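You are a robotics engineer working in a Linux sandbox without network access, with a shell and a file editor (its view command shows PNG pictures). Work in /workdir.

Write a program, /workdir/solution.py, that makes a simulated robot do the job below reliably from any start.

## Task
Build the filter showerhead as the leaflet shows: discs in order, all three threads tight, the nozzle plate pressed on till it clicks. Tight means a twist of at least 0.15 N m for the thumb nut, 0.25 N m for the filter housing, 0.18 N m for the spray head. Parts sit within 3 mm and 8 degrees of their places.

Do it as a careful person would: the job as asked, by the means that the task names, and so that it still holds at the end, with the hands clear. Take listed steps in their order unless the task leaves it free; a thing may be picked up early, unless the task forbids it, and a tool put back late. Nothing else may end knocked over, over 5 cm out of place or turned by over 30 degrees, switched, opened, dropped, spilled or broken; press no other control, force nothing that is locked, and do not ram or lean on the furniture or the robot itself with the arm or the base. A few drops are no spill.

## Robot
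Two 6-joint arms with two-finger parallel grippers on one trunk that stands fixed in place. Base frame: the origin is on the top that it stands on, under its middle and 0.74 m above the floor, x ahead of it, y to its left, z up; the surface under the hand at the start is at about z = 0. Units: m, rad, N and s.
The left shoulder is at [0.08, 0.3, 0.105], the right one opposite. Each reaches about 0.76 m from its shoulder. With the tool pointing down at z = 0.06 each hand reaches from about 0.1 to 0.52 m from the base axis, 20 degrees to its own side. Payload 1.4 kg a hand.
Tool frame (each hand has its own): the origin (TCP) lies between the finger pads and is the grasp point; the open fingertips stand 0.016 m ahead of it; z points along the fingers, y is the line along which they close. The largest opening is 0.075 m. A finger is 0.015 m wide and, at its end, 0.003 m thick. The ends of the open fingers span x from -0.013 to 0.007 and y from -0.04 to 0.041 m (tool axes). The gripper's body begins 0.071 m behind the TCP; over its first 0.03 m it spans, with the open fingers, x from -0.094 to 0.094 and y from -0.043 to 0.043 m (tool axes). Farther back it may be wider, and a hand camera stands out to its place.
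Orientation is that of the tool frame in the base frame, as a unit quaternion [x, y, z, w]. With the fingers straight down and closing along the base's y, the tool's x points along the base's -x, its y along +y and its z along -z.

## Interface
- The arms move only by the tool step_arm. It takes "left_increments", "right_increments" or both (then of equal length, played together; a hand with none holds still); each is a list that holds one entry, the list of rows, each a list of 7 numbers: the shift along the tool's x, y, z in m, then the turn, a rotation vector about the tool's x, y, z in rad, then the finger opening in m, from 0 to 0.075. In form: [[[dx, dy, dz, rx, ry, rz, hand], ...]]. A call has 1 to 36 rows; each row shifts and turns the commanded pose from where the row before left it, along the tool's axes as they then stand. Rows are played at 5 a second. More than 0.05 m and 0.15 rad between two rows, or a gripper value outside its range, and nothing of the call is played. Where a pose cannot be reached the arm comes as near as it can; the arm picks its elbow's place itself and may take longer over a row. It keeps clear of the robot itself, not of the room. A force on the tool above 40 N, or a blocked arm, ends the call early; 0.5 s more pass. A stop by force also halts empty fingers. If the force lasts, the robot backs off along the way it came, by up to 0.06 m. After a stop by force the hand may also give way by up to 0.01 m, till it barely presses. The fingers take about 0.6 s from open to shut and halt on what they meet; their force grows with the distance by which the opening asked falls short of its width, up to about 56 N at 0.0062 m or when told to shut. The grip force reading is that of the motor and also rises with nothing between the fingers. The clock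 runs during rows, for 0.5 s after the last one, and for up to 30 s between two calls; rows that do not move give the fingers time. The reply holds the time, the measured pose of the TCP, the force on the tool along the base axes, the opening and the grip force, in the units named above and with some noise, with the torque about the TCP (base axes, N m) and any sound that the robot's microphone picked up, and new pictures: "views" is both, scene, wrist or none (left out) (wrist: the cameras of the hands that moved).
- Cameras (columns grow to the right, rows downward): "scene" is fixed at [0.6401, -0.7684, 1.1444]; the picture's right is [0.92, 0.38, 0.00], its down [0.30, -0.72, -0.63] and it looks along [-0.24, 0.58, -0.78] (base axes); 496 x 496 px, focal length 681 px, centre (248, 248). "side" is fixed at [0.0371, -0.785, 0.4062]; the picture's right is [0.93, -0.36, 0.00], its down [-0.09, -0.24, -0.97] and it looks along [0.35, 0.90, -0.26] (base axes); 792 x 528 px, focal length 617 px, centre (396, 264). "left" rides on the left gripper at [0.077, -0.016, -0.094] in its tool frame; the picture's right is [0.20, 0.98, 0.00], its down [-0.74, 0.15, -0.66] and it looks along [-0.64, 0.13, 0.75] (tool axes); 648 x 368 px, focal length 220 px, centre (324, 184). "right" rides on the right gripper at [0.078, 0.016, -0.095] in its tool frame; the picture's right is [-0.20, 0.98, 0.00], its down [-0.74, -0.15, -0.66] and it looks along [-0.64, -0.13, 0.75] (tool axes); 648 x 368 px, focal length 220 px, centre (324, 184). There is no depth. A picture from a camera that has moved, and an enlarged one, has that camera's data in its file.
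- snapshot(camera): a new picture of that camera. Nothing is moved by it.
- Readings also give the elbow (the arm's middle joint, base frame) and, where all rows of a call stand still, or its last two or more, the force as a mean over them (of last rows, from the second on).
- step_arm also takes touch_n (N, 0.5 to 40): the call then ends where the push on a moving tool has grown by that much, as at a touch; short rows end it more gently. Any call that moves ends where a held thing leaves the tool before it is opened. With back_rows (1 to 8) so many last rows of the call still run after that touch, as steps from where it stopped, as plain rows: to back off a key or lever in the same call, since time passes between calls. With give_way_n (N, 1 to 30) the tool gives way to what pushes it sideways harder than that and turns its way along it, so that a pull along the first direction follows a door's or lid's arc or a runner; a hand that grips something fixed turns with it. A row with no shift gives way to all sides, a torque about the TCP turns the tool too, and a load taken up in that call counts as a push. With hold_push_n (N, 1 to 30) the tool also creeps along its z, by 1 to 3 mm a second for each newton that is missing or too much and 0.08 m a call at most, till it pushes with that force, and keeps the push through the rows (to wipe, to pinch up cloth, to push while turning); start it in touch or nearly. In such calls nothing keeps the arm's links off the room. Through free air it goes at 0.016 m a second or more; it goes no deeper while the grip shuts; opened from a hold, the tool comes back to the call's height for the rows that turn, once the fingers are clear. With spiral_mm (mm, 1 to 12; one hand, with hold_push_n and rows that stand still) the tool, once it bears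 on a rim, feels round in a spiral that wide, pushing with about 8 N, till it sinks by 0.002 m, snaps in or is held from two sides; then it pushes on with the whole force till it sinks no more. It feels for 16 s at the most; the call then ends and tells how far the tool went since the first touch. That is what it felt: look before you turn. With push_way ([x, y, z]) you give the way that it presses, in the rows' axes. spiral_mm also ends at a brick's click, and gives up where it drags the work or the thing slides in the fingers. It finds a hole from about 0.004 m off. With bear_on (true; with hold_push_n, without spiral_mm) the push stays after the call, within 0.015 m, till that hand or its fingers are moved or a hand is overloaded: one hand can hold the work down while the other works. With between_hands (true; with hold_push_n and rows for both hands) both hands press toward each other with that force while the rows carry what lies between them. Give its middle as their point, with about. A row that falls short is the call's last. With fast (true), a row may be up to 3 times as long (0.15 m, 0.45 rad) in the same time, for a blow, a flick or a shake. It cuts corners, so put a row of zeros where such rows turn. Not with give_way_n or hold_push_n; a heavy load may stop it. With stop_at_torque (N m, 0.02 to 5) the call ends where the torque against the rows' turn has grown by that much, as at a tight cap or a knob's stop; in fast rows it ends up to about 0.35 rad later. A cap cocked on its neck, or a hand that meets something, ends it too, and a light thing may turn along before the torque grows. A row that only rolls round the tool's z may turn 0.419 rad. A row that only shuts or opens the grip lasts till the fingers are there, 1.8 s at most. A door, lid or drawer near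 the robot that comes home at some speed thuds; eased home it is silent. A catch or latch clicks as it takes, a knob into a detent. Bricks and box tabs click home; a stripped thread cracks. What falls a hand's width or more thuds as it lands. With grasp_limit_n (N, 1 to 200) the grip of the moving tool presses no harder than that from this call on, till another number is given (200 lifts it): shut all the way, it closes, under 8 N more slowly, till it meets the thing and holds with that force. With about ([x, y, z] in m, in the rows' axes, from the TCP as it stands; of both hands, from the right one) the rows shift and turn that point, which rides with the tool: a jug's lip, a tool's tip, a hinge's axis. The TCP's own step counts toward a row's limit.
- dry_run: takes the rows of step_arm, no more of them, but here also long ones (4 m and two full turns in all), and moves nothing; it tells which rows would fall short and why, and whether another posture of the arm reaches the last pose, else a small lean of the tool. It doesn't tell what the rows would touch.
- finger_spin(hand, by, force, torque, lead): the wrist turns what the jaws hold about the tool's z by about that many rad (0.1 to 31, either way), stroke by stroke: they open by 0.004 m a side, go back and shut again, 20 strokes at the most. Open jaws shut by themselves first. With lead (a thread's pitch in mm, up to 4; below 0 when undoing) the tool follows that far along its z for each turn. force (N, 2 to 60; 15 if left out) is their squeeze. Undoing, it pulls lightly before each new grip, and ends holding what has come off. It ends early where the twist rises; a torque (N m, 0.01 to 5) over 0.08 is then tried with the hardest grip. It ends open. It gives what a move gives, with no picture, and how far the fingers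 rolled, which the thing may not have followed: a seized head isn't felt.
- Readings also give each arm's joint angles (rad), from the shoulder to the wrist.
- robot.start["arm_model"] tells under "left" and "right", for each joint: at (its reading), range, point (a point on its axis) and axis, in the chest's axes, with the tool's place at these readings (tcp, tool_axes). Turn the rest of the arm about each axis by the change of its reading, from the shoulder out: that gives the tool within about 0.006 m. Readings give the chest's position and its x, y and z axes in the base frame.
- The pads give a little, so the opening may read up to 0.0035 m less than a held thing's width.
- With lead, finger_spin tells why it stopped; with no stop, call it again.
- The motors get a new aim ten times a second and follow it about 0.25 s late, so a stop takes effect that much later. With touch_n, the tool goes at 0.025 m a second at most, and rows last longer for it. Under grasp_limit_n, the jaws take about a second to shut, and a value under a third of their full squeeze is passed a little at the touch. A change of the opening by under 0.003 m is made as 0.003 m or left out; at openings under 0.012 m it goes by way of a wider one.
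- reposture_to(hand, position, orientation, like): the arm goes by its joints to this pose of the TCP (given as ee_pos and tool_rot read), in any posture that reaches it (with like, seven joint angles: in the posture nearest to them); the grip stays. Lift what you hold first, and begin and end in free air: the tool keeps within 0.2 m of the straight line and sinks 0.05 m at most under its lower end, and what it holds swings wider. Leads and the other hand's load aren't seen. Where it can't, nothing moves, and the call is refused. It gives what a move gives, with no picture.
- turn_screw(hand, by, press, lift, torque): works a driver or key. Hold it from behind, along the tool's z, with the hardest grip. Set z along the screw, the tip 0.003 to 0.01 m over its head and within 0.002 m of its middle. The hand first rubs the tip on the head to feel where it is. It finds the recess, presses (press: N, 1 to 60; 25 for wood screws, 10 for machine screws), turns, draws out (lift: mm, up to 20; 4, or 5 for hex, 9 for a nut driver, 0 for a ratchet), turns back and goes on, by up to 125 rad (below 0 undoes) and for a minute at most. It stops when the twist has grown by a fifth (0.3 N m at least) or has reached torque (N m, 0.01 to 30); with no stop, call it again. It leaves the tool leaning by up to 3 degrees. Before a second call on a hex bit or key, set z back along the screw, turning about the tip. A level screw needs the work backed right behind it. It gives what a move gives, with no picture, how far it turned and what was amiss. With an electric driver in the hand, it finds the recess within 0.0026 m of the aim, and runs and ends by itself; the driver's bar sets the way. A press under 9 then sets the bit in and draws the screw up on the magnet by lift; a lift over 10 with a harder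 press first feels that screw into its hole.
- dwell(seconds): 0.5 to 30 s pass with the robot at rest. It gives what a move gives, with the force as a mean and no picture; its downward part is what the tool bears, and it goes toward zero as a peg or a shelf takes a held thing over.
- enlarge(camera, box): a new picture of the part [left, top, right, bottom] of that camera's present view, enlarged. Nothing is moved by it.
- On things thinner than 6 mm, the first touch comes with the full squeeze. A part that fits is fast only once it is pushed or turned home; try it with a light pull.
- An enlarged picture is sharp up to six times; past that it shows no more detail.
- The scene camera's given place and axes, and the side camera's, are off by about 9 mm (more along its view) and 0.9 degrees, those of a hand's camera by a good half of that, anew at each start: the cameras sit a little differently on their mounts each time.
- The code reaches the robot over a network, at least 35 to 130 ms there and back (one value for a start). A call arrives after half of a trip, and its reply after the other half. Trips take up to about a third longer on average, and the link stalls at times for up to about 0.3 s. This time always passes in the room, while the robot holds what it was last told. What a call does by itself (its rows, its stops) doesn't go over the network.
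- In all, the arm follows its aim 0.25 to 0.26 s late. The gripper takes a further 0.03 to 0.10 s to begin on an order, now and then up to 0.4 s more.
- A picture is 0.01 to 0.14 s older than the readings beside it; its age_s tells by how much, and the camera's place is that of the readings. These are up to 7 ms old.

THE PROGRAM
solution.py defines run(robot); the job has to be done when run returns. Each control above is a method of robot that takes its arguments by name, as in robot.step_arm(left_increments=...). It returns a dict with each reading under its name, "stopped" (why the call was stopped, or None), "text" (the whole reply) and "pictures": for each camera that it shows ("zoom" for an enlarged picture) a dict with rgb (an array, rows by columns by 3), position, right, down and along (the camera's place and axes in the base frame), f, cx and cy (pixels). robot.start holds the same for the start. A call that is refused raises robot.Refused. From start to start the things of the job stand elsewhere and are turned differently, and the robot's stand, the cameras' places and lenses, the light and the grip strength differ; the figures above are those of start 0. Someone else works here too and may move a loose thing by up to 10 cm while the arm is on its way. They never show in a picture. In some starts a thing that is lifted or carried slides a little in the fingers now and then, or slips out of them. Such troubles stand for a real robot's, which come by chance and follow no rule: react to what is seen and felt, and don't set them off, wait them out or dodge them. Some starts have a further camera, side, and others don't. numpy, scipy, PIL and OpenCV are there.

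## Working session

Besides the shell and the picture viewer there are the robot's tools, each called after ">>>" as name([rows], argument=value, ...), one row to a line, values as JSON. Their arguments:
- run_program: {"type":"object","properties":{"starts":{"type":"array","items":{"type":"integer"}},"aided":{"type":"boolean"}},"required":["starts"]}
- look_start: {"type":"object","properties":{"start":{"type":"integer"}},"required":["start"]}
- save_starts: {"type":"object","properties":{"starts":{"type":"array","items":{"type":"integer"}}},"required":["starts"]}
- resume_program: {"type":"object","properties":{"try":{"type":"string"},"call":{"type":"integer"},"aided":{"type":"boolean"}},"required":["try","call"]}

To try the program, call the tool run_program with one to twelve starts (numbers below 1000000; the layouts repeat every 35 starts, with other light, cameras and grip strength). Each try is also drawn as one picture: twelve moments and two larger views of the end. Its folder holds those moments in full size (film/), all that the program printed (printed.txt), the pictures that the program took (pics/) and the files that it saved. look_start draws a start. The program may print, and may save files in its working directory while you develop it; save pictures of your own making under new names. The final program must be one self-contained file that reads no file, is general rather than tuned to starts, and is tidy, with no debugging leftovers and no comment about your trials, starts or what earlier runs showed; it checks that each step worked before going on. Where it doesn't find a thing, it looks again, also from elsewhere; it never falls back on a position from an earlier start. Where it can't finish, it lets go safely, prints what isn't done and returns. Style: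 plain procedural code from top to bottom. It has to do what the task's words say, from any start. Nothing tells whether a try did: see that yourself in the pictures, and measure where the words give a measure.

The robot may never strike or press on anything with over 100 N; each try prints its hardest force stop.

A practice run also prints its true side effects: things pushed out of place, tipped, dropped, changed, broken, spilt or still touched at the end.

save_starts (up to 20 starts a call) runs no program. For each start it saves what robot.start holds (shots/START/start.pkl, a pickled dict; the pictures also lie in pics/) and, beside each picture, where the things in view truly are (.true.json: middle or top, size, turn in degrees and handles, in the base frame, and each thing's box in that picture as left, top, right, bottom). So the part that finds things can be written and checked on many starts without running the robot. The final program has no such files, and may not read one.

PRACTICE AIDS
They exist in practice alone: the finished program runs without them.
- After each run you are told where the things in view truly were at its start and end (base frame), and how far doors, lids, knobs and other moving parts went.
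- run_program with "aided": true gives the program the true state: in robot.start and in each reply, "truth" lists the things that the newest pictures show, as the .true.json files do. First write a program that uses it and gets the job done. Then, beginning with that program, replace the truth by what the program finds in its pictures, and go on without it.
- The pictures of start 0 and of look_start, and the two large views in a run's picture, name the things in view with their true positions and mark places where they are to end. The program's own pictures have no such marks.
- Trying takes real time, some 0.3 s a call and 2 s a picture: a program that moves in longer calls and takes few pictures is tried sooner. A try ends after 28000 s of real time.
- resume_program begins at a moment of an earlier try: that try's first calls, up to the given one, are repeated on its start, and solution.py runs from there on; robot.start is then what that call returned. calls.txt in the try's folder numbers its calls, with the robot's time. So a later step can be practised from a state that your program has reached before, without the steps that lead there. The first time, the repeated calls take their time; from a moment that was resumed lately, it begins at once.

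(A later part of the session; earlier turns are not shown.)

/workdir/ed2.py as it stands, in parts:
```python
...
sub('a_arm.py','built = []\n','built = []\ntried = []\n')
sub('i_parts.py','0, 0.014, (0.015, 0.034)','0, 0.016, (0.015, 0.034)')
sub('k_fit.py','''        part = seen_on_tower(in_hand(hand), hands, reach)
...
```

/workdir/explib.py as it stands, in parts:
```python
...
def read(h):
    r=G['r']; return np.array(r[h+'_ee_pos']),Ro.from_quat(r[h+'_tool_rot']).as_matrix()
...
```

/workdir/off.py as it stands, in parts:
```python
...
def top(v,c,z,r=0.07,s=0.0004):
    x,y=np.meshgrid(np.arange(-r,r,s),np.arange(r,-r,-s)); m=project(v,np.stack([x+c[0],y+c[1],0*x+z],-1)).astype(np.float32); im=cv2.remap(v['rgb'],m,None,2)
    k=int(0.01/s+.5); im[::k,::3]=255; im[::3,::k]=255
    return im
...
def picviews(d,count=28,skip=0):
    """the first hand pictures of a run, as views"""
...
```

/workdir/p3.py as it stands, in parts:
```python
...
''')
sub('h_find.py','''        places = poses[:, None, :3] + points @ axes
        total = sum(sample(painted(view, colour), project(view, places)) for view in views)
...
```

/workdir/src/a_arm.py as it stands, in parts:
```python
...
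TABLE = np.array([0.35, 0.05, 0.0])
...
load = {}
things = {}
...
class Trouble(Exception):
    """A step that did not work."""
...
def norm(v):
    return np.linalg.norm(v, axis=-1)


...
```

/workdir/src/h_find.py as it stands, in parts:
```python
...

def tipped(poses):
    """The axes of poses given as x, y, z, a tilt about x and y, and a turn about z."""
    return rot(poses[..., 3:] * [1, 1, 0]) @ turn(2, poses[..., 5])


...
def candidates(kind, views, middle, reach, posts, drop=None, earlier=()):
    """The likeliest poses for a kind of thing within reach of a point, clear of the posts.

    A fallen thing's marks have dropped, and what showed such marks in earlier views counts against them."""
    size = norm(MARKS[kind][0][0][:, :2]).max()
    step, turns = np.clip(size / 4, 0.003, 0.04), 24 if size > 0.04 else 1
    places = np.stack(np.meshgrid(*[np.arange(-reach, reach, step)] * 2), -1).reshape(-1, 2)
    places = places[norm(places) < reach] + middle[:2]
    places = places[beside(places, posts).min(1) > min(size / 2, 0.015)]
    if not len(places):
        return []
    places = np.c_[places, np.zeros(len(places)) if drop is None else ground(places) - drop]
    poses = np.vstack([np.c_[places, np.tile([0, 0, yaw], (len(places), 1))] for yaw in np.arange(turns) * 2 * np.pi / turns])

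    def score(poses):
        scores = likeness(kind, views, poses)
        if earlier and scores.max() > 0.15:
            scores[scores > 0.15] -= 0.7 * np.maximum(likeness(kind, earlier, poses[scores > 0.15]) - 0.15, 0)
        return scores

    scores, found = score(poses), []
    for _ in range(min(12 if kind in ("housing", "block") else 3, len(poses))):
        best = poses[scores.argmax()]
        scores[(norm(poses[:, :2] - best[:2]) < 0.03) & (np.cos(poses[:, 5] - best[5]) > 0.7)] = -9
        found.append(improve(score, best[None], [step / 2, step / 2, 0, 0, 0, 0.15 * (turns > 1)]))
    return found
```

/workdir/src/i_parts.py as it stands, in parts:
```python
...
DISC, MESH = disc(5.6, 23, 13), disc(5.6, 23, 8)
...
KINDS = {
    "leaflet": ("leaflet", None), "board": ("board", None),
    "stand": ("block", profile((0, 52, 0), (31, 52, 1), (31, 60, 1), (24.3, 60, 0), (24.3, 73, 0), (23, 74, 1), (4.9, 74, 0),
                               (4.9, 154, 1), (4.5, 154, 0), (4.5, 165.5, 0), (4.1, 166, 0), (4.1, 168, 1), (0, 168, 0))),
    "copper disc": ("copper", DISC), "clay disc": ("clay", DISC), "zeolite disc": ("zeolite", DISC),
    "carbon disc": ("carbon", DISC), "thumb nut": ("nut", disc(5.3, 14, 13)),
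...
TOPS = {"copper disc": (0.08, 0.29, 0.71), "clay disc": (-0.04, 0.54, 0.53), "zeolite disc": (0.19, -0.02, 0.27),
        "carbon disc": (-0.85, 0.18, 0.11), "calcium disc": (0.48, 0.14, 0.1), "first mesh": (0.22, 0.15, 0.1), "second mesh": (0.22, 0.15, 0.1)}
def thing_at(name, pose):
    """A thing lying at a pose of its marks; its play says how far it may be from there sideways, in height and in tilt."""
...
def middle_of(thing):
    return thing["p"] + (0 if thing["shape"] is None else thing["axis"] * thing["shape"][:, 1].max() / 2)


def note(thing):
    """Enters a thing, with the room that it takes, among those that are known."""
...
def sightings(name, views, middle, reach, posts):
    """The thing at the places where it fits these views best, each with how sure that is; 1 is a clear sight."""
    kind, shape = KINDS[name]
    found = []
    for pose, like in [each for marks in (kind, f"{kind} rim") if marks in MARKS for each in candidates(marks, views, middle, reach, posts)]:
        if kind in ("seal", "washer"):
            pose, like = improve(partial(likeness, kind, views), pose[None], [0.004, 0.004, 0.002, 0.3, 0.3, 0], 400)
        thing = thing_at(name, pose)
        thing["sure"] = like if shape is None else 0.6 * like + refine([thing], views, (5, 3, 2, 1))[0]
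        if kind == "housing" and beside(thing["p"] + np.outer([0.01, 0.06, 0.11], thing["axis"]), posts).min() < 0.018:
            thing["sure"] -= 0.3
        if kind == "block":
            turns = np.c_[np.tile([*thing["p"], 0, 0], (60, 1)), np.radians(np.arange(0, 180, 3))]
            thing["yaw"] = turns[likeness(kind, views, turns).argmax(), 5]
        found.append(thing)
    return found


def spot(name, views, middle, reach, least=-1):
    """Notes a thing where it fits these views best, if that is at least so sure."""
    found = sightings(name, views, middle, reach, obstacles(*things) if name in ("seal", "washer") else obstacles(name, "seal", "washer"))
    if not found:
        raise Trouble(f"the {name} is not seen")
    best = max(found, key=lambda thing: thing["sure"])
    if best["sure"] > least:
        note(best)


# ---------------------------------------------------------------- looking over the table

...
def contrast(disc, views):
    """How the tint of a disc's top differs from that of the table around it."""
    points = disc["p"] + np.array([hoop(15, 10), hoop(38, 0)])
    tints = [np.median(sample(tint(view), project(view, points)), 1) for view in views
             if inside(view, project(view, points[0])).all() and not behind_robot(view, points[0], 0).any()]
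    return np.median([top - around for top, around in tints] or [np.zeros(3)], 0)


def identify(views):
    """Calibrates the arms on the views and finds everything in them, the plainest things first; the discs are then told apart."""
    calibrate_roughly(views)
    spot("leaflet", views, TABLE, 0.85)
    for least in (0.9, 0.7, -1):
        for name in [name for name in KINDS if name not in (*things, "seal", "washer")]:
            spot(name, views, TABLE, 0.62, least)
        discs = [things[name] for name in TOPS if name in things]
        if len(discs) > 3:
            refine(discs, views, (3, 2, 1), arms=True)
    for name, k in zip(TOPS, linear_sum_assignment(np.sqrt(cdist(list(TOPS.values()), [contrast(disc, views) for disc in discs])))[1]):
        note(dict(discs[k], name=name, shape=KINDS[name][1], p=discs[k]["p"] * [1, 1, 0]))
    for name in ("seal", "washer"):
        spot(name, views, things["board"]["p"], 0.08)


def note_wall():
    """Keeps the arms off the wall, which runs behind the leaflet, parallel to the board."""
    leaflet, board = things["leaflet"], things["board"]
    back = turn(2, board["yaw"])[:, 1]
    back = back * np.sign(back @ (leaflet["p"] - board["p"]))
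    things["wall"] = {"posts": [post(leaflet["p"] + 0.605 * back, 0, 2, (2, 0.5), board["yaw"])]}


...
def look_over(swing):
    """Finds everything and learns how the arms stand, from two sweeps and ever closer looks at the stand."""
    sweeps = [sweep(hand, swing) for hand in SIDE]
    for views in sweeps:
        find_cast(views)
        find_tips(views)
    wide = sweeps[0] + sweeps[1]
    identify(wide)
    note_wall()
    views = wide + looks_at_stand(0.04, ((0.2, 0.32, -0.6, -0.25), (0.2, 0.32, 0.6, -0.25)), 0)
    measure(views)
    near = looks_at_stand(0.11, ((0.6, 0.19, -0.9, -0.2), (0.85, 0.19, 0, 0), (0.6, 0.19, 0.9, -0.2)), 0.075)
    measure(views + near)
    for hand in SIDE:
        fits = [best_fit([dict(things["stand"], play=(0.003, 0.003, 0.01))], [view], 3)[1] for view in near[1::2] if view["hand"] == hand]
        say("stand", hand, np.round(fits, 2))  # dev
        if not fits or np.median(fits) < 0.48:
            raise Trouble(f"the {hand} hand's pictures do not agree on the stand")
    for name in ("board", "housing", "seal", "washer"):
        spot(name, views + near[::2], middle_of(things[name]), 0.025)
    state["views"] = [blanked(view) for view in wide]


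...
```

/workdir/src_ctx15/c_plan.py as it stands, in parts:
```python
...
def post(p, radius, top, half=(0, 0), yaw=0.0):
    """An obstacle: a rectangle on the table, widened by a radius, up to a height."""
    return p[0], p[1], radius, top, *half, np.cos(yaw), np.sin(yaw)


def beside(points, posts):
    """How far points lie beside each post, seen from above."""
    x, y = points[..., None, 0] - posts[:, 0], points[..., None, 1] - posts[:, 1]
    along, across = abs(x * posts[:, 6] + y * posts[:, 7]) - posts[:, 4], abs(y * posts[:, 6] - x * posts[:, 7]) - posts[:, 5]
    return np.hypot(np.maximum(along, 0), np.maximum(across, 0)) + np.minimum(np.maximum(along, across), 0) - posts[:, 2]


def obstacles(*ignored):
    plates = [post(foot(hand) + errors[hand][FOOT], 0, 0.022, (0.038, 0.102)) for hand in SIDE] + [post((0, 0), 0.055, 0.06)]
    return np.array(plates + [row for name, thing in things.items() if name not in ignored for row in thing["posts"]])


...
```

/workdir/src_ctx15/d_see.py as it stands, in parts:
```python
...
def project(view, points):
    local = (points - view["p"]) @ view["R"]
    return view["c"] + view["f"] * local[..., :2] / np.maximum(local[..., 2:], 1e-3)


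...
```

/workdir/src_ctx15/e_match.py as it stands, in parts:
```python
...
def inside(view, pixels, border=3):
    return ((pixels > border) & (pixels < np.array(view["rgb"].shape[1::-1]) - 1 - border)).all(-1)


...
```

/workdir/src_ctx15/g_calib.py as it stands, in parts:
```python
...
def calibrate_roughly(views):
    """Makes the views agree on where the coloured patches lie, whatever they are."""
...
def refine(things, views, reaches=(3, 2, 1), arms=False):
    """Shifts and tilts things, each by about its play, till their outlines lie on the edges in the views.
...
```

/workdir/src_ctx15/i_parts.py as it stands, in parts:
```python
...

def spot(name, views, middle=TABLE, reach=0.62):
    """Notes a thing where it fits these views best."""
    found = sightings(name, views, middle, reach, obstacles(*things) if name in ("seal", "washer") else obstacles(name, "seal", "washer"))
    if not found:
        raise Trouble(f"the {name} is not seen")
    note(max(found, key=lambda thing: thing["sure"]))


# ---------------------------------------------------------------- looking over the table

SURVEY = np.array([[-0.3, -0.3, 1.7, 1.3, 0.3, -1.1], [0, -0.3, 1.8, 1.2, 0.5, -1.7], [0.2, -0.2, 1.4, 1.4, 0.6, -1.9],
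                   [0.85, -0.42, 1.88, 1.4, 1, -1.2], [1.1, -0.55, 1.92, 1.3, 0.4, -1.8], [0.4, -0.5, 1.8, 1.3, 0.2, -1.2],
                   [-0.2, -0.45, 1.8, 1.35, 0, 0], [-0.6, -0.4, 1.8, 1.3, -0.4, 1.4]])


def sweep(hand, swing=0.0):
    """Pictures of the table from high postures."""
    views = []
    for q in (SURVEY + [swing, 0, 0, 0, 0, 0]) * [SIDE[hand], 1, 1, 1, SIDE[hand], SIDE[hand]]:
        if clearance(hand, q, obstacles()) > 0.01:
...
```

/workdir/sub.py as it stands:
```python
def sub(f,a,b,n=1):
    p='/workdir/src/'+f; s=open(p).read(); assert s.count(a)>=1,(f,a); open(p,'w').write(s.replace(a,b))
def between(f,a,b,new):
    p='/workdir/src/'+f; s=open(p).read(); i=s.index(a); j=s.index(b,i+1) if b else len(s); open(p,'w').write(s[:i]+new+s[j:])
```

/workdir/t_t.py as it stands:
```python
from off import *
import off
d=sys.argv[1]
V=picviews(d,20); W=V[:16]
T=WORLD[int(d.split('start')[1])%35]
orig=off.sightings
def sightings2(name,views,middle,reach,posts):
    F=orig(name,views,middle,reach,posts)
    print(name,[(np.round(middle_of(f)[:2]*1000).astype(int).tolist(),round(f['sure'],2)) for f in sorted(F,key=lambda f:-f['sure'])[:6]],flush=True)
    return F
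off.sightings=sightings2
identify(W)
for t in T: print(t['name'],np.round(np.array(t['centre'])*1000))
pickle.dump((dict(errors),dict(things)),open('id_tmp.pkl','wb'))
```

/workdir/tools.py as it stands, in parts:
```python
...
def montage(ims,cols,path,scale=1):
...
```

```bash
cd /workdir && pkill -f t_v.py; sed -i 's/^for t in T: print.*/print([(t["name"][:6],*np.round(np.array(t["centre"][:2])*1000).astype(int).tolist()) for t in T])/; s/round(f\[.sure.\],2)/round(float(f["sure"]),2)/; s/\[:6\]\],flush/[:4]],flush/' t_t.py; export OMP_NUM_THREADS=1 OPENBLAS_NUM_THREADS=1; (python t_t.py 080_start30 > a.txt; python t_t.py 080_start32 | grep -i "mesh\|carb\|calc" >> a.txt) & (python t_t.py 078_start16 > b.txt;  python t_t.py 072_start68 | grep -i "mesh\|carb\|calc" >> b.txt); wait; cat a.txt b.txt
```

```text
leaflet [([692, 52], 1.13), ([691, 52], 1.13), ([665, 23], 1.13)]
board [([144, 13], 1.09), ([182, 16], 0.83), ([181, 47], 0.83)]
stand [([334, 97], 0.99), ([334, 97], 0.99), ([334, 97], 0.89), ([334, 97], 0.89)]
copper disc [([382, 365], 0.98), ([408, 351], 0.39), ([76, -51], 0.34)]
clay disc [([547, 190], 0.95), ([442, -227], 0.16), ([443, -263], 0.16)]
zeolite disc [([594, 415], 1.04), ([583, 391], 0.41), ([613, 393], 0.38)]
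carbon disc [([301, 212], 0.97), ([451, 92], 0.95), ([451, 92], 0.9), ([158, 153], 0.65)]
thumb nut [([159, 152], 0.97), ([437, -242], 0.16), ([440, -210], 0.16)]
first mesh [([496, 314], 1.03), ([496, 314], 1.02), ([394, 240], 0.77), ([394, 240], 0.74)]
second mesh [([394, 240], 0.77), ([394, 240], 0.74), ([-12, -305], 0.41), ([-67, -330], 0.33)]
calcium disc [([393, 240], 0.9), ([393, 240], 0.88), ([-14, -303], 0.49), ([-68, -330], 0.33)]
spray head [([383, 5], 0.9), ([240, -87], 0.6), ([370, 246], 0.45), ([72, 571], 0.36)]
nozzle plate [([236, -76], 0.97), ([398, 244], 0.79), ([242, -82], 0.66), ([392, 236], 0.63)]
flow limiter [([62, -43], 0.89), ([422, -254], 0.16), ([415, -211], 0.16)]
housing [([294, -178], 1.11), ([301, -170], 0.94), ([270, -102], 0.45), ([319, 181], 0.42)]
second mesh [([395, 240], 0.85), ([395, 240], 0.84), ([-15, -305], 0.4), ([469, 312], 0.39)]
calcium disc [([-18, -304], 0.42), ([466, 311], 0.39), ([8, 369], 0.37), ([-70, -330], 0.35)]
flow limiter [([64, -47], 0.88), ([425, -254], 0.16), ([416, -205], 0.16)]
calcium disc [([-13, -304], 0.43), ([465, 311], 0.38), ([9, 369], 0.36), ([-68, -330], 0.34)]
seal [([164, 30], 1.1), ([146, -21], 0.42), ([106, 20], 0.35)]
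washer [([113, -10], 1.04), ([133, -60], 0.64), ([171, 23], 0.46)]
[('housin', 159, 32), ('mesh s', 293, 210), ('copper', 370, 361), ('calciu', 382, 239), ('carbon', 439, 95), ('clay f', 531, 192), ('zeolit', 574, 413), ('mesh s', 481, 312), ('flow l', 66, -37), ('rubber', 107, -8), ('thumb ', 155, 151), ('filter', 290, -169), ('spray ', 373, 10), ('nozzle', 232, -70), ('leafle', 687, 49), ('maskin', 156, -523)]
carbon disc [([231, 408], 0.92), ([473, 487], 0.87), ([473, 487], 0.77), ([333, 326], 0.77)]
first mesh [([451, 8], 1.08), ([451, 8], 1.07), ([125, 216], 0.84), ([125, 216], 0.79)]
second mesh [([125, 216], 0.84), ([125, 216], 0.79), ([-63, -6], 0.59), ([-71, -323], 0.47)]
calcium disc [([127, 217], 1.02), ([127, 217], 0.97), ([-65, -7], 0.53), ([-71, -323], 0.49)]
second mesh [([-61, -7], 0.58), ([798, 362], 0.47), ([-81, -325], 0.42), ([438, -19], 0.35)]
second mesh [([-65, 13], 0.55), ([-18, -396], 0.48), ([-85, -326], 0.45), ([438, -19], 0.37)]
[('housin', 294, -71), ('mesh s', 451, 5), ('copper', 294, 184), ('calciu', 133, 212), ('carbon', 471, 473), ('clay f', 387, 245), ('zeolit', 490, 360), ('mesh s', 236, 400), ('flow l', 353, -200), ('rubber', 290, -130), ('thumb ', 335, 317), ('filter', 480, 134), ('spray ', 442, -336), ('nozzle', 538, -158), ('leafle', 661, 308), ('maskin', 680, -460)]
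leaflet [([744, -27], 1.08), ([745, -27], 1.08), ([779, -4], 1.01)]
board [([218, -56], 0.97), ([257, -55], 0.78), ([223, -22], 0.76)]
stand [([403, 29], 0.98), ([403, 29], 0.98), ([403, 29], 0.74), ([403, 29], 0.74)]
copper disc [([496, 125], 0.8), ([418, -199], 0.32), ([392, -181], 0.29)]
clay disc [([565, 74], 0.94), ([318, 347], 0.16), ([337, 398], 0.16)]
zeolite disc [([488, -103], 0.95), ([343, -328], 0.16), ([338, 345], 0.16)]
carbon disc [([440, 194], 0.91), ([439, 194], 0.85), ([336, 107], 0.81), ([-15, -296], 0.44)]
thumb nut [([598, 342], 0.68), ([312, 346], 0.17), ([320, 370], 0.16)]
first mesh [([335, 106], 0.9), ([335, 106], 0.9), ([606, 187], 0.9), ([606, 187], 0.75)]
second mesh [([335, 106], 0.9), ([335, 106], 0.9), ([606, 187], 0.9), ([606, 187], 0.75)]
calcium disc [([336, 107], 0.93), ([336, 107], 0.92), ([605, 187], 0.84), ([605, 187], 0.7)]
spray head [([294, -188], 0.89), ([294, -189], 0.8), ([171, -232], 0.46), ([-43, 314], 0.4)]
nozzle plate [([155, -218], 0.88), ([525, 290], 0.82), ([600, 186], 0.7), ([525, 290], 0.67)]
flow limiter [([403, -190], 0.88), ([502, 143], 0.47), ([479, 116], 0.42)]
housing [([336, -93], 0.67), ([223, -197], 0.63), ([232, -204], 0.62), ([318, -163], 0.62)]
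copper disc [([497, 126], 0.82), ([420, -201], 0.32), ([388, -195], 0.29)]
thumb nut [([600, 345], 0.76), ([314, 358], 0.17), ([401, -348], 0.15)]
first mesh [([608, 187], 0.93), ([608, 187], 0.8), ([525, 295], 0.6), ([-18, -303], 0.45)]
second mesh [([525, 295], 0.6), ([-18, -303], 0.45), ([1, -277], 0.42), ([-73, -326], 0.41)]
spray head [([293, -192], 0.81), ([293, -192], 0.68), ([166, -235], 0.54), ([169, -237], 0.46)]
nozzle plate [([526, 292], 0.8), ([154, -221], 0.78), ([526, 292], 0.65), ([160, -223], 0.63)]
flow limiter [([403, -193], 0.83), ([789, 332], 0.21), ([350, 360], 0.16)]
housing [([335, -96], 0.66), ([316, -569], 0.63), ([329, -569], 0.62), ([325, -88], 0.55)]
second mesh [([-64, 321], 0.53), ([-17, -300], 0.48), ([-74, -322], 0.39), ([782, 459], 0.22)]
housing [([336, -95], 0.66), ([318, -567], 0.61), ([312, -564], 0.59), ([325, -87], 0.55)]
seal [([234, -41], 0.95), ([279, -13], 0.34), ([218, 11], 0.31)]
washer [([186, -88], 0.88), ([237, -46], 0.55), ([206, -126], 0.54)]
[('housin', 230, -39), ('mesh s', 330, 105), ('copper', 488, 123), ('calciu', 516, 287), ('carbon', 432, 189), ('clay f', 555, 71), ('zeolit', 479, -101), ('mesh s', 596, 182), ('flow l', 396, -188), ('rubber', 184, -85), ('thumb ', 586, 335), ('filter', 332, -91), ('spray ', 289, -186), ('nozzle', 153, -216), ('maskin', 226, -594), ('leafle', 745, -39)]
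carbon disc [([148, 191], 0.91), ([174, 278], 0.9), ([174, 277], 0.83), ([14, -399], 0.56)]
first mesh [([407, 44], 1.11), ([407, 44], 1.08), ([261, 348], 0.89), ([261, 348], 0.8)]
second mesh [([261, 348], 0.89), ([261, 348], 0.8), ([568, 619], 0.46), ([-71, 319], 0.41)]
calcium disc [([261, 348], 0.9), ([261, 348], 0.81), ([567, 619], 0.5), ([-72, 319], 0.48)]
second mesh [([-70, 321], 0.45), ([550, 630], 0.44), ([-67, -10], 0.41), ([284, 365], 0.41)]
second mesh [([-73, 12], 0.46), ([-71, 321], 0.43), ([545, 632], 0.43), ([-73, 12], 0.37)]
[('housin', 236, 33), ('mesh s', 149, 189), ('copper', 282, 461), ('calciu', 260, 342), ('carbon', 175, 273), ('clay f', 182, 534), ('zeolit', 261, 546), ('mesh s', 400, 44), ('flow l', 478, 113), ('thumb ', 392, 129), ('filter', 533, -115), ('spray ', 385, -97), ('nozzle', 307, -217), ('leafle', 568, 391), ('maskin', 630, -360)]
```

```bash
cd /workdir && cat > ed.py <<'E'
from sub import *
between('i_parts.py','def spot(','# ---------------------------------------------------------------- looking over','''def spot(name, views, middle=TABLE, reach=0.62):
    """A thing where it fits these views best, clear of the things that are known."""
    found = sightings(name, views, middle, reach, obstacles(*things) if name in ("seal", "washer") else obstacles(name, "seal", "washer"))
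    if not found:
        raise Trouble(f"the {name} is not seen")
    return max(found, key=lambda thing: thing["sure"])


def spot_together(names, views):
    """Notes things that may be mistaken for each other, the plainest first; those that seemed to lie by it are sought anew."""
    rest = [spot(name, views) for name in names]
    while rest:
        *rest, best = sorted(rest, key=lambda thing: thing["sure"])
        note(best)
        posts = np.array(things[best["name"]]["posts"])
        rest = [spot(thing["name"], views) if beside(thing["p"], posts).min() < 0.025 else thing for thing in rest]


''')
between('i_parts.py','def identify(','def note_wall','''def identify(views):
    """Calibrates the arms on the views and finds everything in them; the discs are told apart by comparing their tops."""
    calibrate_roughly(views)
    note(spot("leaflet", views, TABLE, 0.85))
    spot_together(["board", "stand", *TOPS, "thumb nut", "spray head", "nozzle plate"], views)
    discs = [things[name] for name in TOPS]
    refine(discs + [things["stand"], things["thumb nut"]], views, (3, 2, 1), arms=True)
    order = linear_sum_assignment(np.sqrt(cdist(list(TOPS.values()), [contrast(disc, views) for disc in discs])))[1]
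    for name, k in zip(TOPS, order):
        note(dict(discs[k], name=name, shape=KINDS[name][1], p=discs[k]["p"] * [1, 1, 0]))
    for name in ("flow limiter", "housing"):
        note(spot(name, views))
    for name in ("seal", "washer"):
        note(spot(name, views, things["board"]["p"], 0.08))


''')
sub('i_parts.py','        spot(name, views + near[::2], middle_of(things[name]), 0.025)','        note(spot(name, views + near[::2], middle_of(things[name]), 0.025))')
E
python ed.py; grep -n "spot(" src/*.py | cut -c1-120
L=(runs/078_start16 runs/080_start30 runs/080_start32 runs/072_start68 $(ls -d runs/083* runs/082* runs/081* runs/080* runs/079* runs/078* runs/077* runs/072* | grep -v "078_start16\|080_start3[02]\|start68" | sort -r)); A=(); B=(); for i in ${!L[@]}; do if ((i%2)); then A+=(${L[$i]}); else B+=(${L[$i]}); fi; done
export OMP_NUM_THREADS=1 OPENBLAS_NUM_THREADS=1; nohup python t_v.py ${A[@]} > a.txt 2>&1 &
nohup python t_v.py ${B[@]} > b.txt 2>&1 &
sleep 560; cat a.txt b.txt
```

```text
src/i_parts.py:96:def spot(name, views, middle=TABLE, reach=0.62):
src/i_parts.py:106:    rest = [spot(name, views) for name in names]
src/i_parts.py:111:        rest = [spot(thing["name"], views) if beside(thing["p"], posts).min() < 0.025 else thing for 
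src/i_parts.py:143:    note(spot("leaflet", views, TABLE, 0.85))
src/i_parts.py:151:        note(spot(name, views))
src/i_parts.py:153:        note(spot(name, views, things["board"]["p"], 0.08))
src/i_parts.py:226:        note(spot(name, views + near[::2], middle_of(things[name]), 0.025))
80/30 72s  nozzle#1 0.97/0.79
72/68 68s  carbon#2 0.90/0.80 first #2 0.89/0.73 spray #1 0.73/0.64 nozzle#1 0.88/0.80
83/1039 65s  board#1 0.81/0.61 clay d#1 0.83/0.69 carbon#2 0.88/0.78 housin#1 0.81/0.66 washer#1 0.61/0.55
83/1019 70s  clay d#1 0.93/0.75 housin#1 1.03/0.86
83/1017 68s  board#1 0.79/0.61 stand#1 0.64/0.57 calciu#3 0.66/0.53 spray #1 0.64/0.59
82/1028 70s 
82/1024 69s 
82/1018 69s  thumb #1 0.66/0.20
78/16 70s  board#1 0.97/0.78 WRONG[zeolite disc 532] thumb #1 0.68/0.17 first #3 0.49/0.53 WRONG[calcium disc 391] nozzle#1 0.88/0.82 housin#1 0.65/0.61
80/32 75s  first #4 0.63/0.59
83/1048 70s  first #3 0.94/0.83 spray #1 0.71/0.63 nozzle#1 0.88/0.79
83/1025 67s  first #3 0.73/0.55 nozzle#1 0.99/0.81 housin#1 0.94/0.86
83/1018 66s  nozzle#1 0.99/0.81
82/1039 68s  clay d#1 0.83/0.67
82/1026 69s  carbon#1 1.08/1.02
```

```bash
cd /workdir && sed -n 20,200p src/a_arm.py; sleep 500
```

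```text
REST = np.array([0.0, -0.55, 1.75, 1.3, 0.0, 0.0])
AXES = (2, 1, 1, 1, 0, 2)
LINKS = np.array([[0.02, 0, 0], [0, 0, 0.264], [-0.06, 0, 0.245], [0, 0, 0.074], [0, 0, 0], [0.044, 0, 0.1663]])
MAST = np.array([(0, 0, 0.01, 0.055)] + [(-0.3 * max(z - 0.1, 0), 0, z, 0.04) for z in np.arange(0.06, 0.7, 0.04)])

# What makes an arm differ from its readings: joint zeros, joint sag per N m, shift and turn of its foot,
# shift and turn of its camera. The usual value and the spread of each.
ZERO, SAG, FOOT, LEAN, MOUNT, SKEW = slice(0, 6), slice(6, 12), slice(12, 15), slice(15, 18), slice(18, 21), slice(21, 24)
USUAL = np.r_[np.zeros(6), 0, 0.001, 0.002, 0.008, 0.027, 0, 0, 0, 0.008, 0, -0.008, 0, np.zeros(6)]
SPREAD = np.r_[0.015, 0.02, 0.02, 0.06, 0.035, 0.035, 1e-6, 0.0005, 0.001, 0.003, 0.008, 1e-6,
               [0.015] * 3, [0.009] * 3, [0.007] * 3, [0.008] * 3]

state = {}
errors = {}
aim = {}
opening = {}
load = {}
things = {}
held = {}
built = []
tried = []


class Trouble(Exception):
    """A step that did not work."""


class Missing(Trouble):
    """A part that was looked for everywhere in vain."""


# ---------------------------------------------------------------- geometry

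def norm(v):
    return np.linalg.norm(v, axis=-1)


def unit(v):
    return v / (norm(v)[..., None] + 1e-12)


def steps(start, end, size):
    return np.linspace(start, end, int(abs(end - start) / size) + 2)[1:]


def rot(vector):
    return Rotation.from_rotvec(vector).as_matrix()


def rotvec(matrix):
    return Rotation.from_matrix(matrix).as_rotvec()


def turn(axis, angle):
    """Turns about the x, y or z axis, for one angle or an array of them."""
    angle = np.asarray(angle, float)
    matrix = np.zeros(angle.shape + (3, 3))
    i, j = (axis + 1) % 3, (axis + 2) % 3
    matrix[..., axis, axis] = 1
    matrix[..., i, i] = matrix[..., j, j] = np.cos(angle)
    matrix[..., j, i] = np.sin(angle)
    matrix[..., i, j] = -np.sin(angle)
    return matrix


def apply(matrix, vector):
    return (matrix @ np.asarray(vector)[..., None])[..., 0]


def tool_axes(heading, tilt):
    """The fingers close level; they point down at tilt 0 and rise toward the heading."""
    return turn(2, heading) @ turn(1, np.pi - np.asarray(tilt))


def foot(hand):
    return np.array([0.06, 0.3 * SIDE[hand], 0.105])


def bearing(hand, point):
    way = point - foot(hand)
    return np.arctan2(way[1], way[0])


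# ---------------------------------------------------------------- the arms

def chain(hand, q):
    """The places of the joints followed by the TCP, and the axes of each link."""
    points, frames = [np.broadcast_to(foot(hand), q.shape[:-1] + (3,))], [np.eye(3)]
    for j in range(6):
        frames.append(frames[-1] @ turn(AXES[j], q[..., j]))
        points.append(points[-1] + frames[-1] @ LINKS[j])
    return points, frames[1:]


def forward(hand, q):
    points, frames = chain(hand, q)
    return points[6], frames[5]


def jacobian(hand, q):
    """How the TCP shifts and the tool turns with each joint, one row a joint."""
    points, frames = chain(hand, q)
    axes = np.array([frames[j][:, AXES[j]] for j in range(6)])
    return np.c_[np.cross(axes, points[6] - np.array(points[:6])), axes]


def inverse(hand, p, axes):
    """Joint angles for tool poses; the elbow comes out straight where they are too far."""
    wrist = p - axes @ LINKS[5] - foot(hand)
    swing = np.arctan2(wrist[..., 1], wrist[..., 0])
    local = turn(2, -swing) @ axes
    pitch = (np.arctan2(local[..., 0, 2], local[..., 2, 2]) + 1) % (2 * np.pi) - 1
    out = norm(wrist[..., :2]) - 0.02 - 0.074 * np.sin(pitch)
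    up = wrist[..., 2] - 0.074 * np.cos(pitch)
    a, b = 0.264, norm(LINKS[2])
    bend = np.arccos(np.clip((out ** 2 + up ** 2 - a * a - b * b) / (2 * a * b), -1, 1))
    shoulder = np.arctan2(out, up) - np.arctan2(b * np.sin(bend), a + b * np.cos(bend))
    elbow = bend + np.arctan2(0.06, 0.245)
    return np.stack([swing, shoulder, elbow, pitch - shoulder - elbow, -np.arcsin(np.clip(local[..., 1, 2], -1, 1)),
                     np.arctan2(local[..., 1, 0], local[..., 1, 1])], -1)


def weight_torque(hand, q):
    """The torque that the arm's own weight puts on each joint."""
    points, frames = chain(hand, q)
    masses = [(1, 1.47, (points[1] + points[2]) / 2), (2, 0.98, (points[2] + points[3]) / 2),
              (3, 0.47, (points[3] + points[4]) / 2), (5, 0.9, points[4] + 0.053 * frames[5][..., 2])]
    torque = np.zeros(q.shape)
    for j in range(1, 5):
        lever = sum(mass * (middle - points[j]) for link, mass, middle in masses if link >= j)
        axis = frames[j][..., AXES[j]]
        torque[..., j] = 9.81 * (lever[..., 0] * axis[..., 1] - lever[..., 1] * axis[..., 0])
    return torque


def true_joints(hand, q, e):
    return q + e[ZERO] + e[SAG] * weight_torque(hand, q)


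def true_pose(hand, q, e=None):
    """Where the tool really is at these joint readings."""
    e = errors[hand] if e is None else e
    p, axes = forward(hand, true_joints(hand, q, e))
    lean = rot(e[LEAN])
    return foot(hand) + e[FOOT] + (p - foot(hand)) @ lean.T, lean @ axes


def joints_for(hand, p, axes):
    """The joint readings at which the tool really is at this pose."""
    e = errors[hand]
    lean = rot(e[LEAN])
    q = inverse(hand, foot(hand) + (p - foot(hand) - e[FOOT]) @ lean, lean.T @ axes) - e[ZERO]
    return q - e[SAG] * weight_torque(hand, q)


def slack(q):
    """How far the joints are from the ends of their ranges, and the elbow from being stretched."""
    return np.minimum((q - LOW) * [1, 1, 0.5, 1, 1, 1], HIGH - q).min(-1)


def reading(hand, name):
    return np.array(state["reply"][f"{hand}_{name}"])


def joints(hand):
    j, s = reading(hand, "joint angles"), SIDE[hand]
    q = np.array([-s * j[0], j[1], j[3], j[4], -s * (j[5] - np.pi / 2), -s * j[6]])
    fine = inverse(hand, reading(hand, "ee_pos"), forward(hand, q)[1])
    return fine if np.abs(fine - q).max() < 0.01 else q


def pose(hand):
    return true_pose(hand, joints(hand))


def width(hand):
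    return float(reading(hand, "gripper_width"))
```

```bash
cd /workdir && cat a.txt b.txt | tail -n +1 | grep -v "^8[23]"; cat > t_u.py <<'E'
from off import *
import off
ims=[]
for a in sys.argv[1:]:
    d,x,y=a.split(':'); V=picviews(d,16); calibrate_roughly(V); p=np.array([int(x),int(y),13])/1000
    vs=sorted([v for v in V if inside(v,project(v,np.array([p])),10).all()],key=lambda v:norm(v['p']-p))[:12]
    row=[cv2.putText(top(v,p,p[2],0.06,0.0005),v['hand'][0]+'%d'%(norm(v['p']-p)*100),(4,20),0,0.6,(255,255,0),2) for v in vs]
    ims+=row+[np.zeros_like(row[0])]*(-len(row)%6)
montage(ims,6,'m.png',1)
E
python t_u.py 078_start16:525:292 080_start32:127:217
```

```text
80/30 72s  nozzle#1 0.97/0.79
72/68 68s  carbon#2 0.90/0.80 first #2 0.89/0.73 spray #1 0.73/0.64 nozzle#1 0.88/0.80
81/1038 69s 
81/1035 69s 
81/1029 67s  stand#1 0.83/0.68 clay d#1 0.76/0.59 calciu#3 0.65/0.57 housin#1 0.83/0.78 washer#1 0.81/0.63
80/31 62s  first #2 0.81/0.75 nozzle#1 1.04/0.84
80/27 64s 
79/25 65s  board#1 0.91/0.83 stand#1 0.67/0.56 first #3 0.60/0.47 spray #1 0.62/0.56 nozzle#1 0.74/0.70 housin#1 0.87/0.70
79/21 66s  housin#1 0.99/0.81
78/16 70s  board#1 0.97/0.78 WRONG[zeolite disc 532] thumb #1 0.68/0.17 first #3 0.49/0.53 WRONG[calcium disc 391] nozzle#1 0.88/0.82 housin#1 0.65/0.61
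80/32 75s  first #4 0.63/0.59
81/1040 70s  nozzle#1 1.00/0.82
81/1037 68s  clay d#1 0.86/0.74
81/1031 69s  nozzle#1 0.90/0.83
80/34 67s  nozzle#1 0.95/0.75
80/28 63s  clay d#1 0.99/0.80 nozzle#1 1.00/0.87
79/26 62s  first #2 0.80/0.63 nozzle#1 0.88/0.77
79/23 67s 
```

View /workdir/m.png

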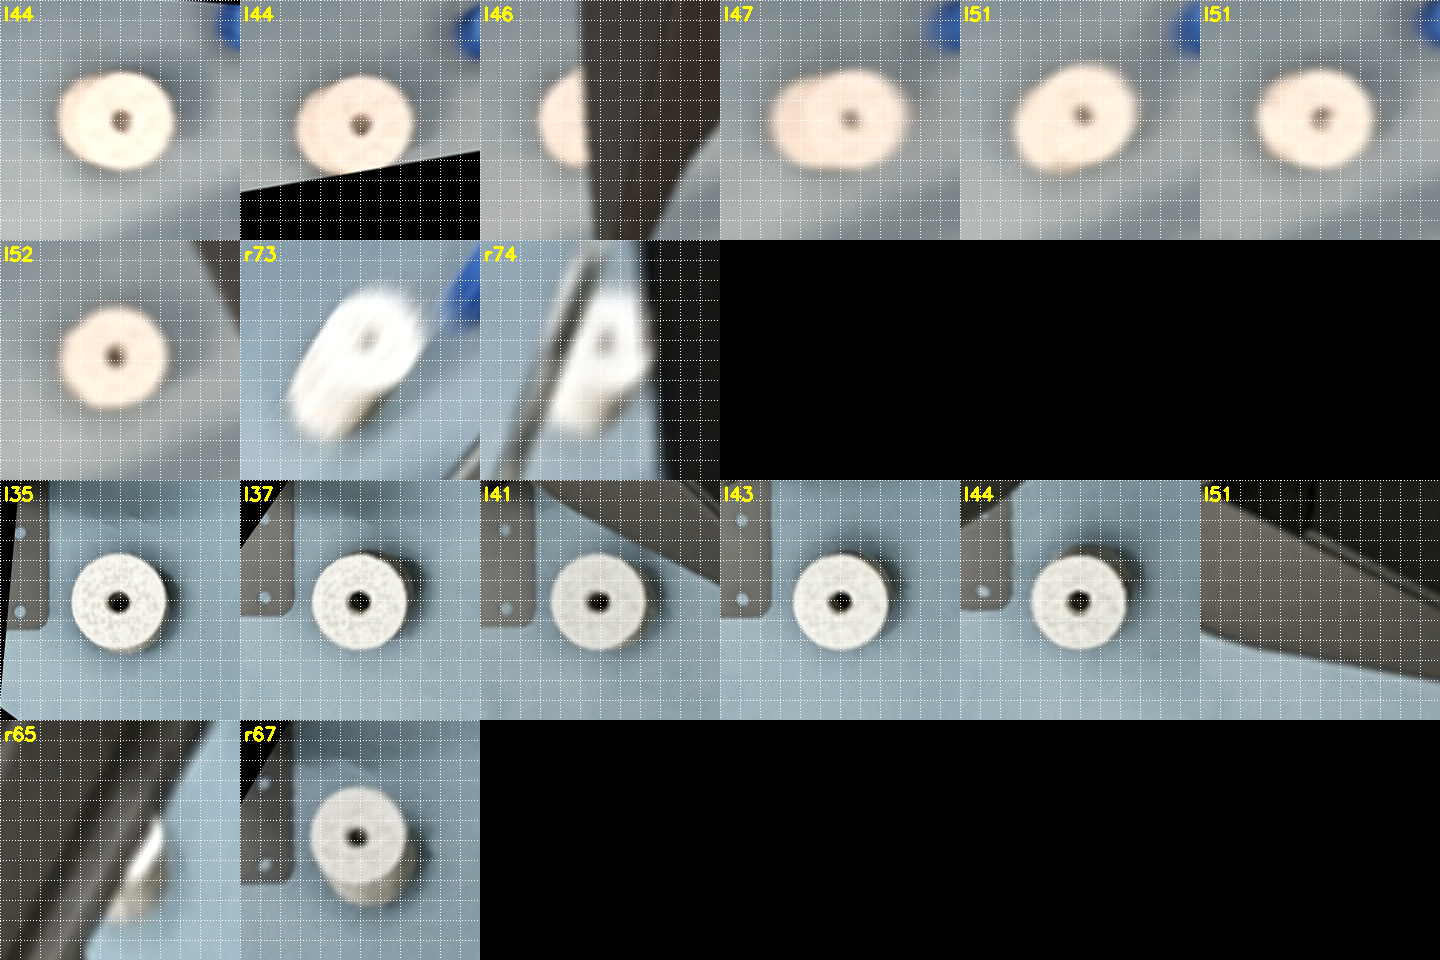

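```bash
cd /workdir && pkill -f t_v.py; python - <<'E'
import pickle,numpy as np
W=pickle.load(open('W.pkl','rb'))
L=[(int(t['centre'][0]*1000),int(t['centre'][1]*1000),t['name'][:6],k) for k in (W if isinstance(W,dict) else range(len(W))) for t in W[k] if t['centre'][0]<0.11]
print(sorted(L))
E
```

```text
[(8, -120, 'nozzle', 29), (8, 486, 'carbon', 24), (12, -182, 'flow l', 6), (63, 124, 'flow l', 29), (66, -37, 'flow l', 30), (77, -153, 'nozzle', 28), (78, -49, 'rubber', 10), (78, -13, 'flow l', 8), (80, -46, 'rubber', 29), (107, -8, 'rubber', 30), (108, 70, 'clay f', 1)]
```

View /workdir/start0/pics/000_scene.png

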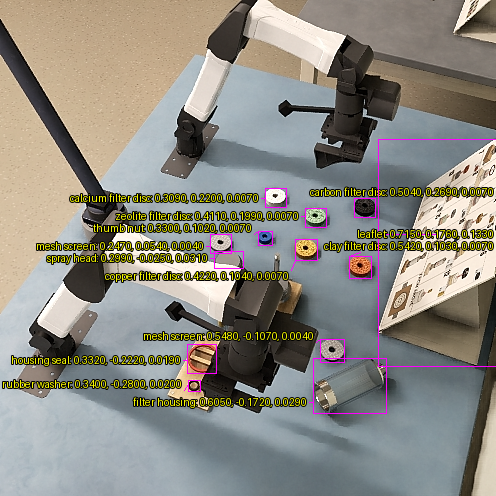

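```bash
cd /workdir && cat > ed.py <<'E'
from sub import *
sub('h_find.py','    places = places[beside(places, posts).min(1) > min(size / 2, 0.015)]','    places = places[beside(places, np.vstack([posts, BLIND])).min(1) > min(size / 2, 0.015)]')
sub('h_find.py','''

def tipped(''','''# The places behind the arms' feet and the mast, where the hands' cameras see only the robot.
BLIND = [post((-0.09, y), 0.02, 1, (0.08, 0.05)) for y in (-0.3, 0, 0.3)]


def tipped(''')
between('i_parts.py','        thing = thing_at(name, pose)\n        thing["sure"]','        if kind == "housing"','''        thing = dict(thing_at(name, pose), sure=like)
        if shape is not None:
            guesses = [dict(thing, shape=each) for each in ((MESH, DISC) if kind == "pale" else (shape,))]
            fits = refine(guesses, views, (5, 3, 2, 1))
            thing = dict(guesses[fits.argmax()], sure=0.6 * like + fits.max())
''')
E
python ed.py; sed -n 78,100p src/i_parts.py
L=(runs/078_start16 runs/080_start30 runs/080_start32 runs/072_start68 $(ls -d runs/083* runs/082* runs/081* runs/080* runs/079* runs/078* runs/077* runs/072* | grep -v "078_start16\|080_start3[02]\|start68" | sort)); A=(); B=(); for i in ${!L[@]}; do if ((i%2)); then A+=(${L[$i]}); else B+=(${L[$i]}); fi; done
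export OMP_NUM_THREADS=1 OPENBLAS_NUM_THREADS=1; nohup python t_v.py ${A[@]} > a.txt 2>&1 &
nohup python t_v.py ${B[@]} > b.txt 2>&1 &
sleep 570; cat a.txt b.txt
```

```text
def sightings(name, views, middle, reach, posts):
    """The thing at the places where it fits these views best, each with how sure that is; 1 is a clear sight."""
    kind, shape = KINDS[name]
    found = []
    for pose, like in [each for marks in (kind, f"{kind} rim") if marks in MARKS for each in candidates(marks, views, middle, reach, posts)]:
        if kind in ("seal", "washer"):
            pose, like = improve(partial(likeness, kind, views), pose[None], [0.004, 0.004, 0.002, 0.3, 0.3, 0], 400)
        thing = dict(thing_at(name, pose), sure=like)
        if shape is not None:
            guesses = [dict(thing, shape=each) for each in ((MESH, DISC) if kind == "pale" else (shape,))]
            fits = refine(guesses, views, (5, 3, 2, 1))
            thing = dict(guesses[fits.argmax()], sure=0.6 * like + fits.max())
        if kind == "housing" and beside(thing["p"] + np.outer([0.01, 0.06, 0.11], thing["axis"]), posts).min() < 0.018:
            thing["sure"] -= 0.3
        if kind == "block":
            turns = np.c_[np.tile([*thing["p"], 0, 0], (60, 1)), np.radians(np.arange(0, 180, 3))]
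            thing["yaw"] = turns[likeness(kind, views, turns).argmax(), 5]
        found.append(thing)
    return found


def spot(name, views, middle=TABLE, reach=0.62):
    """A thing where it fits these views best, clear of the things that are known."""
80/30 70s  nozzle#1 0.97/0.79
72/68 70s  carbon#2 0.90/0.80 calciu#3 0.90/0.75 spray #1 0.73/0.64 nozzle#1 0.88/0.80
72/45 67s  carbon#1 1.07/0.87 second#1 0.93/0.85 nozzle#1 0.96/0.81 housin#1 0.97/0.85 washer#1 0.71/0.53
72/55 69s  calciu#3 0.85/0.65 nozzle#2 0.76/0.57
77/44 66s 
77/46 67s  carbon#1 1.02/0.98 calciu#3 1.00/0.94
77/48 73s  calciu#3 0.89/0.78
78/14 75s  clay d#1 0.79/0.70 calciu#4 0.72/0.61 housin#1 0.80/0.79
78/16 68s  board#1 0.97/0.78 thumb #1 0.68/0.17 nozzle#1 0.88/0.82 housin#1 0.65/0.60
80/32 73s 
72/43 67s  thumb #1 0.69/0.20 nozzle#1 0.96/0.80
72/48 69s  nozzle#2 0.87/0.76
72/59 64s  clay d#1 0.82/0.63 nozzle#1 0.94/0.82
77/45 66s  second#1 0.92/0.82 nozzle#1 0.91/0.81 washer#1 0.72/0.54
77/47 76s  board#1 0.97/0.80
77/59 68s  clay d#1 0.84/0.67 nozzle#1 0.91/0.81
```

```bash
cd /workdir && sleep 575; echo
```

```text
(no output)
```

```bash
cd /workdir && sleep 570; cat a.txt b.txt
```

```text
80/30 70s  nozzle#1 0.97/0.79
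72/68 70s  carbon#2 0.90/0.80 calciu#3 0.90/0.75 spray #1 0.73/0.64 nozzle#1 0.88/0.80
72/45 67s  carbon#1 1.07/0.87 second#1 0.93/0.85 nozzle#1 0.96/0.81 housin#1 0.97/0.85 washer#1 0.71/0.53
72/55 69s  calciu#3 0.85/0.65 nozzle#2 0.76/0.57
77/44 66s 
77/46 67s  carbon#1 1.02/0.98 calciu#3 1.00/0.94
77/48 73s  calciu#3 0.89/0.78
78/14 75s  clay d#1 0.79/0.70 calciu#4 0.72/0.61 housin#1 0.80/0.79
78/18 54s  nozzle#1 0.96/0.82
78/29 71s  carbon#1 0.94/0.86 nozzle#1 0.93/0.88
79/19 82s  stand#2 0.66/0.60 nozzle#1 0.93/0.74
79/23 75s 
79/26 72s  first #2 0.80/0.63 calciu#3 0.80/0.63 nozzle#1 0.88/0.77
80/28 71s  clay d#1 0.99/0.80 nozzle#1 1.00/0.87
80/34 75s  nozzle#1 0.95/0.75
81/1031 75s  nozzle#1 0.90/0.83
81/1037 78s  clay d#1 0.86/0.74
81/1040 72s  nozzle#1 1.00/0.82
82/1022 69s 
82/1026 61s  carbon#1 1.08/1.02
82/1039 66s  clay d#1 0.83/0.67 washer#1 0.71/0.60
83/1018 64s  nozzle#1 0.99/0.81
83/1025 49s  nozzle#1 0.99/0.81 housin#1 0.95/0.86
83/1048 50s  calciu#3 0.98/0.83 spray #1 0.71/0.63 nozzle#1 0.88/0.79
78/16 68s  board#1 0.97/0.78 thumb #1 0.68/0.17 nozzle#1 0.88/0.82 housin#1 0.65/0.60
80/32 73s 
72/43 67s  thumb #1 0.69/0.20 nozzle#1 0.96/0.80
72/48 69s  nozzle#2 0.87/0.76
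72/59 64s  clay d#1 0.82/0.63 nozzle#1 0.94/0.82
77/45 66s  second#1 0.92/0.82 nozzle#1 0.91/0.81 washer#1 0.72/0.54
77/47 76s  board#1 0.97/0.80
77/59 68s  clay d#1 0.84/0.67 nozzle#1 0.91/0.81
78/17 53s  calciu#3 0.91/0.82 spray #1 0.77/0.62
78/22 70s  stand#1 0.87/0.74 calciu#3 0.85/0.69
79/15 76s 
79/21 75s  first #2 1.14/0.97 calciu#3 0.90/0.83 housin#1 0.98/0.81
79/25 72s  board#1 0.91/0.83 stand#1 0.67/0.56 calciu#3 0.78/0.61 spray #1 0.62/0.56 nozzle#1 0.74/0.70 housin#1 0.88/0.70
80/27 73s 
80/31 74s  calciu#3 0.99/0.85 nozzle#1 1.04/0.84 housin#1 1.18/0.98
81/1029 76s  stand#1 0.83/0.68 clay d#1 0.76/0.59 calciu#3 0.65/0.59 housin#1 0.83/0.78
81/1035 76s 
81/1038 74s 
82/1018 70s  thumb #1 0.66/0.20
82/1024 60s 
82/1028 68s  calciu#3 1.04/0.88
83/1017 67s  board#1 0.79/0.61 stand#1 0.64/0.57 spray #1 0.64/0.59
83/1019 50s  clay d#1 0.93/0.75 housin#1 1.03/0.86
83/1039 51s  board#1 0.81/0.61 clay d#1 0.83/0.69 carbon#2 0.88/0.78 housin#1 0.79/0.65 washer#1 0.63/0.57
```

```bash
cd /workdir && export OMP_NUM_THREADS=1 OPENBLAS_NUM_THREADS=1; (python t_t.py 078_start14 | grep "^housing\|^\[" > a.txt; python t_t.py 083_start1025 | grep "^housing\|^\[" >> a.txt) & (python t_t.py 081_start1029 | grep "^housing\|^calc\|^\[" > b.txt;  python t_t.py 079_start19 | grep "^housing\|^stand\|^\[" >> b.txt); wait; cat a.txt b.txt
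```

```text
housing [([588, -351], 0.8), ([590, -360], 0.79), ([596, -443], 0.79), ([679, -334], 0.7)]
[('housin', 290, -165), ('mesh s', 368, -132), ('copper', 274, 214), ('calciu', 263, -50), ('carbon', 336, 399), ('clay f', 195, 368), ('zeolit', 445, 186), ('mesh s', 400, 306), ('flow l', 527, -29), ('rubber', 303, -231), ('thumb ', 370, 216), ('filter', 595, -367), ('spray ', 238, 40), ('nozzle', 457, -195), ('leafle', 659, 270), ('maskin', 680, -560)]
housing [([283, -262], 0.95), ([269, -266], 0.86), ([207, -540], 0.61), ([33, -485], 0.58)]
[('housin', 124, -4), ('mesh s', 393, 46), ('copper', 545, 311), ('calciu', 381, 140), ('carbon', 311, 348), ('clay f', 276, 180), ('zeolit', 245, 305), ('mesh s', 629, 184), ('flow l', 183, 203), ('rubber', 78, -49), ('thumb ', 437, 165), ('filter', 298, -256), ('spray ', 297, -91), ('nozzle', 112, 153), ('leafle', 669, 12), ('maskin', 120, -559)]
calcium disc [([379, -135], 1.04), ([379, -135], 1.0), ([409, 316], 1.0), ([409, 316], 0.99)]
calcium disc [([409, 316], 1.0), ([409, 316], 0.99), ([342, 412], 0.82), ([272, -51], 0.65)]
calcium disc [([272, -51], 0.65), ([272, -51], 0.64), ([378, 226], 0.59), ([-8, -399], 0.58)]
housing [([592, -362], 0.83), ([589, -352], 0.82), ([601, -447], 0.78), ([589, -434], 0.77)]
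[('housin', 290, -165), ('mesh s', 368, -132), ('copper', 274, 214), ('calciu', 263, -50), ('carbon', 336, 399), ('clay f', 195, 368), ('zeolit', 445, 186), ('mesh s', 400, 306), ('flow l', 527, -29), ('rubber', 303, -231), ('thumb ', 370, 216), ('filter', 595, -367), ('spray ', 238, 40), ('nozzle', 457, -195), ('leafle', 659, 270), ('maskin', 680, -560)]
stand [([342, -225], 0.68), ([342, -225], 0.68), ([414, -57], 0.66), ([414, -57], 0.66)]
stand [([414, -57], 0.66), ([414, -57], 0.66), ([585, 252], 0.6), ([585, 252], 0.6)]
housing [([459, -293], 1.11), ([459, -279], 0.94), ([497, -208], 0.69), ([487, -214], 0.68)]
[('housin', 337, -220), ('mesh s', 537, -15), ('copper', 530, 233), ('calciu', 259, 215), ('carbon', 265, 12), ('clay f', 271, 97), ('zeolit', 540, 133), ('mesh s', 450, 183), ('flow l', 432, -476), ('rubber', 340, -280), ('thumb ', 412, 67), ('filter', 452, -287), ('spray ', 167, -67), ('nozzle', 571, -166), ('leafle', 697, 178)]
```

```bash
cd /workdir && cat mk.sh && sh mk.sh && python -c "import solution" && cat > mkfinal.py <<'E'
import glob,re,sys
s=''.join(open(f).read() for f in sorted(glob.glob('/workdir/src/[a-z]_*.py')))
s=''.join(l for l in s.splitlines(True) if not l.rstrip().endswith('# dev'))
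open(sys.argv[1] if len(sys.argv)>1 else '/workdir/solution.py','w').write(s.rstrip('\n')+'\n')
for n in re.findall(r'^(?:def |class )?([A-Za-z_]+)(?:\(| =)',s,re.M):
    if len(re.findall(r'\b'+n+r'\b',s))<2: print('unused',n)
print(len(s.splitlines()),'lines; longest',max(map(len,s.splitlines())))
E
python mkfinal.py final.py
```

```text
cat src/[a-z]_*.py src/dev.py $1 > solution.py
2085 lines; longest 197
```

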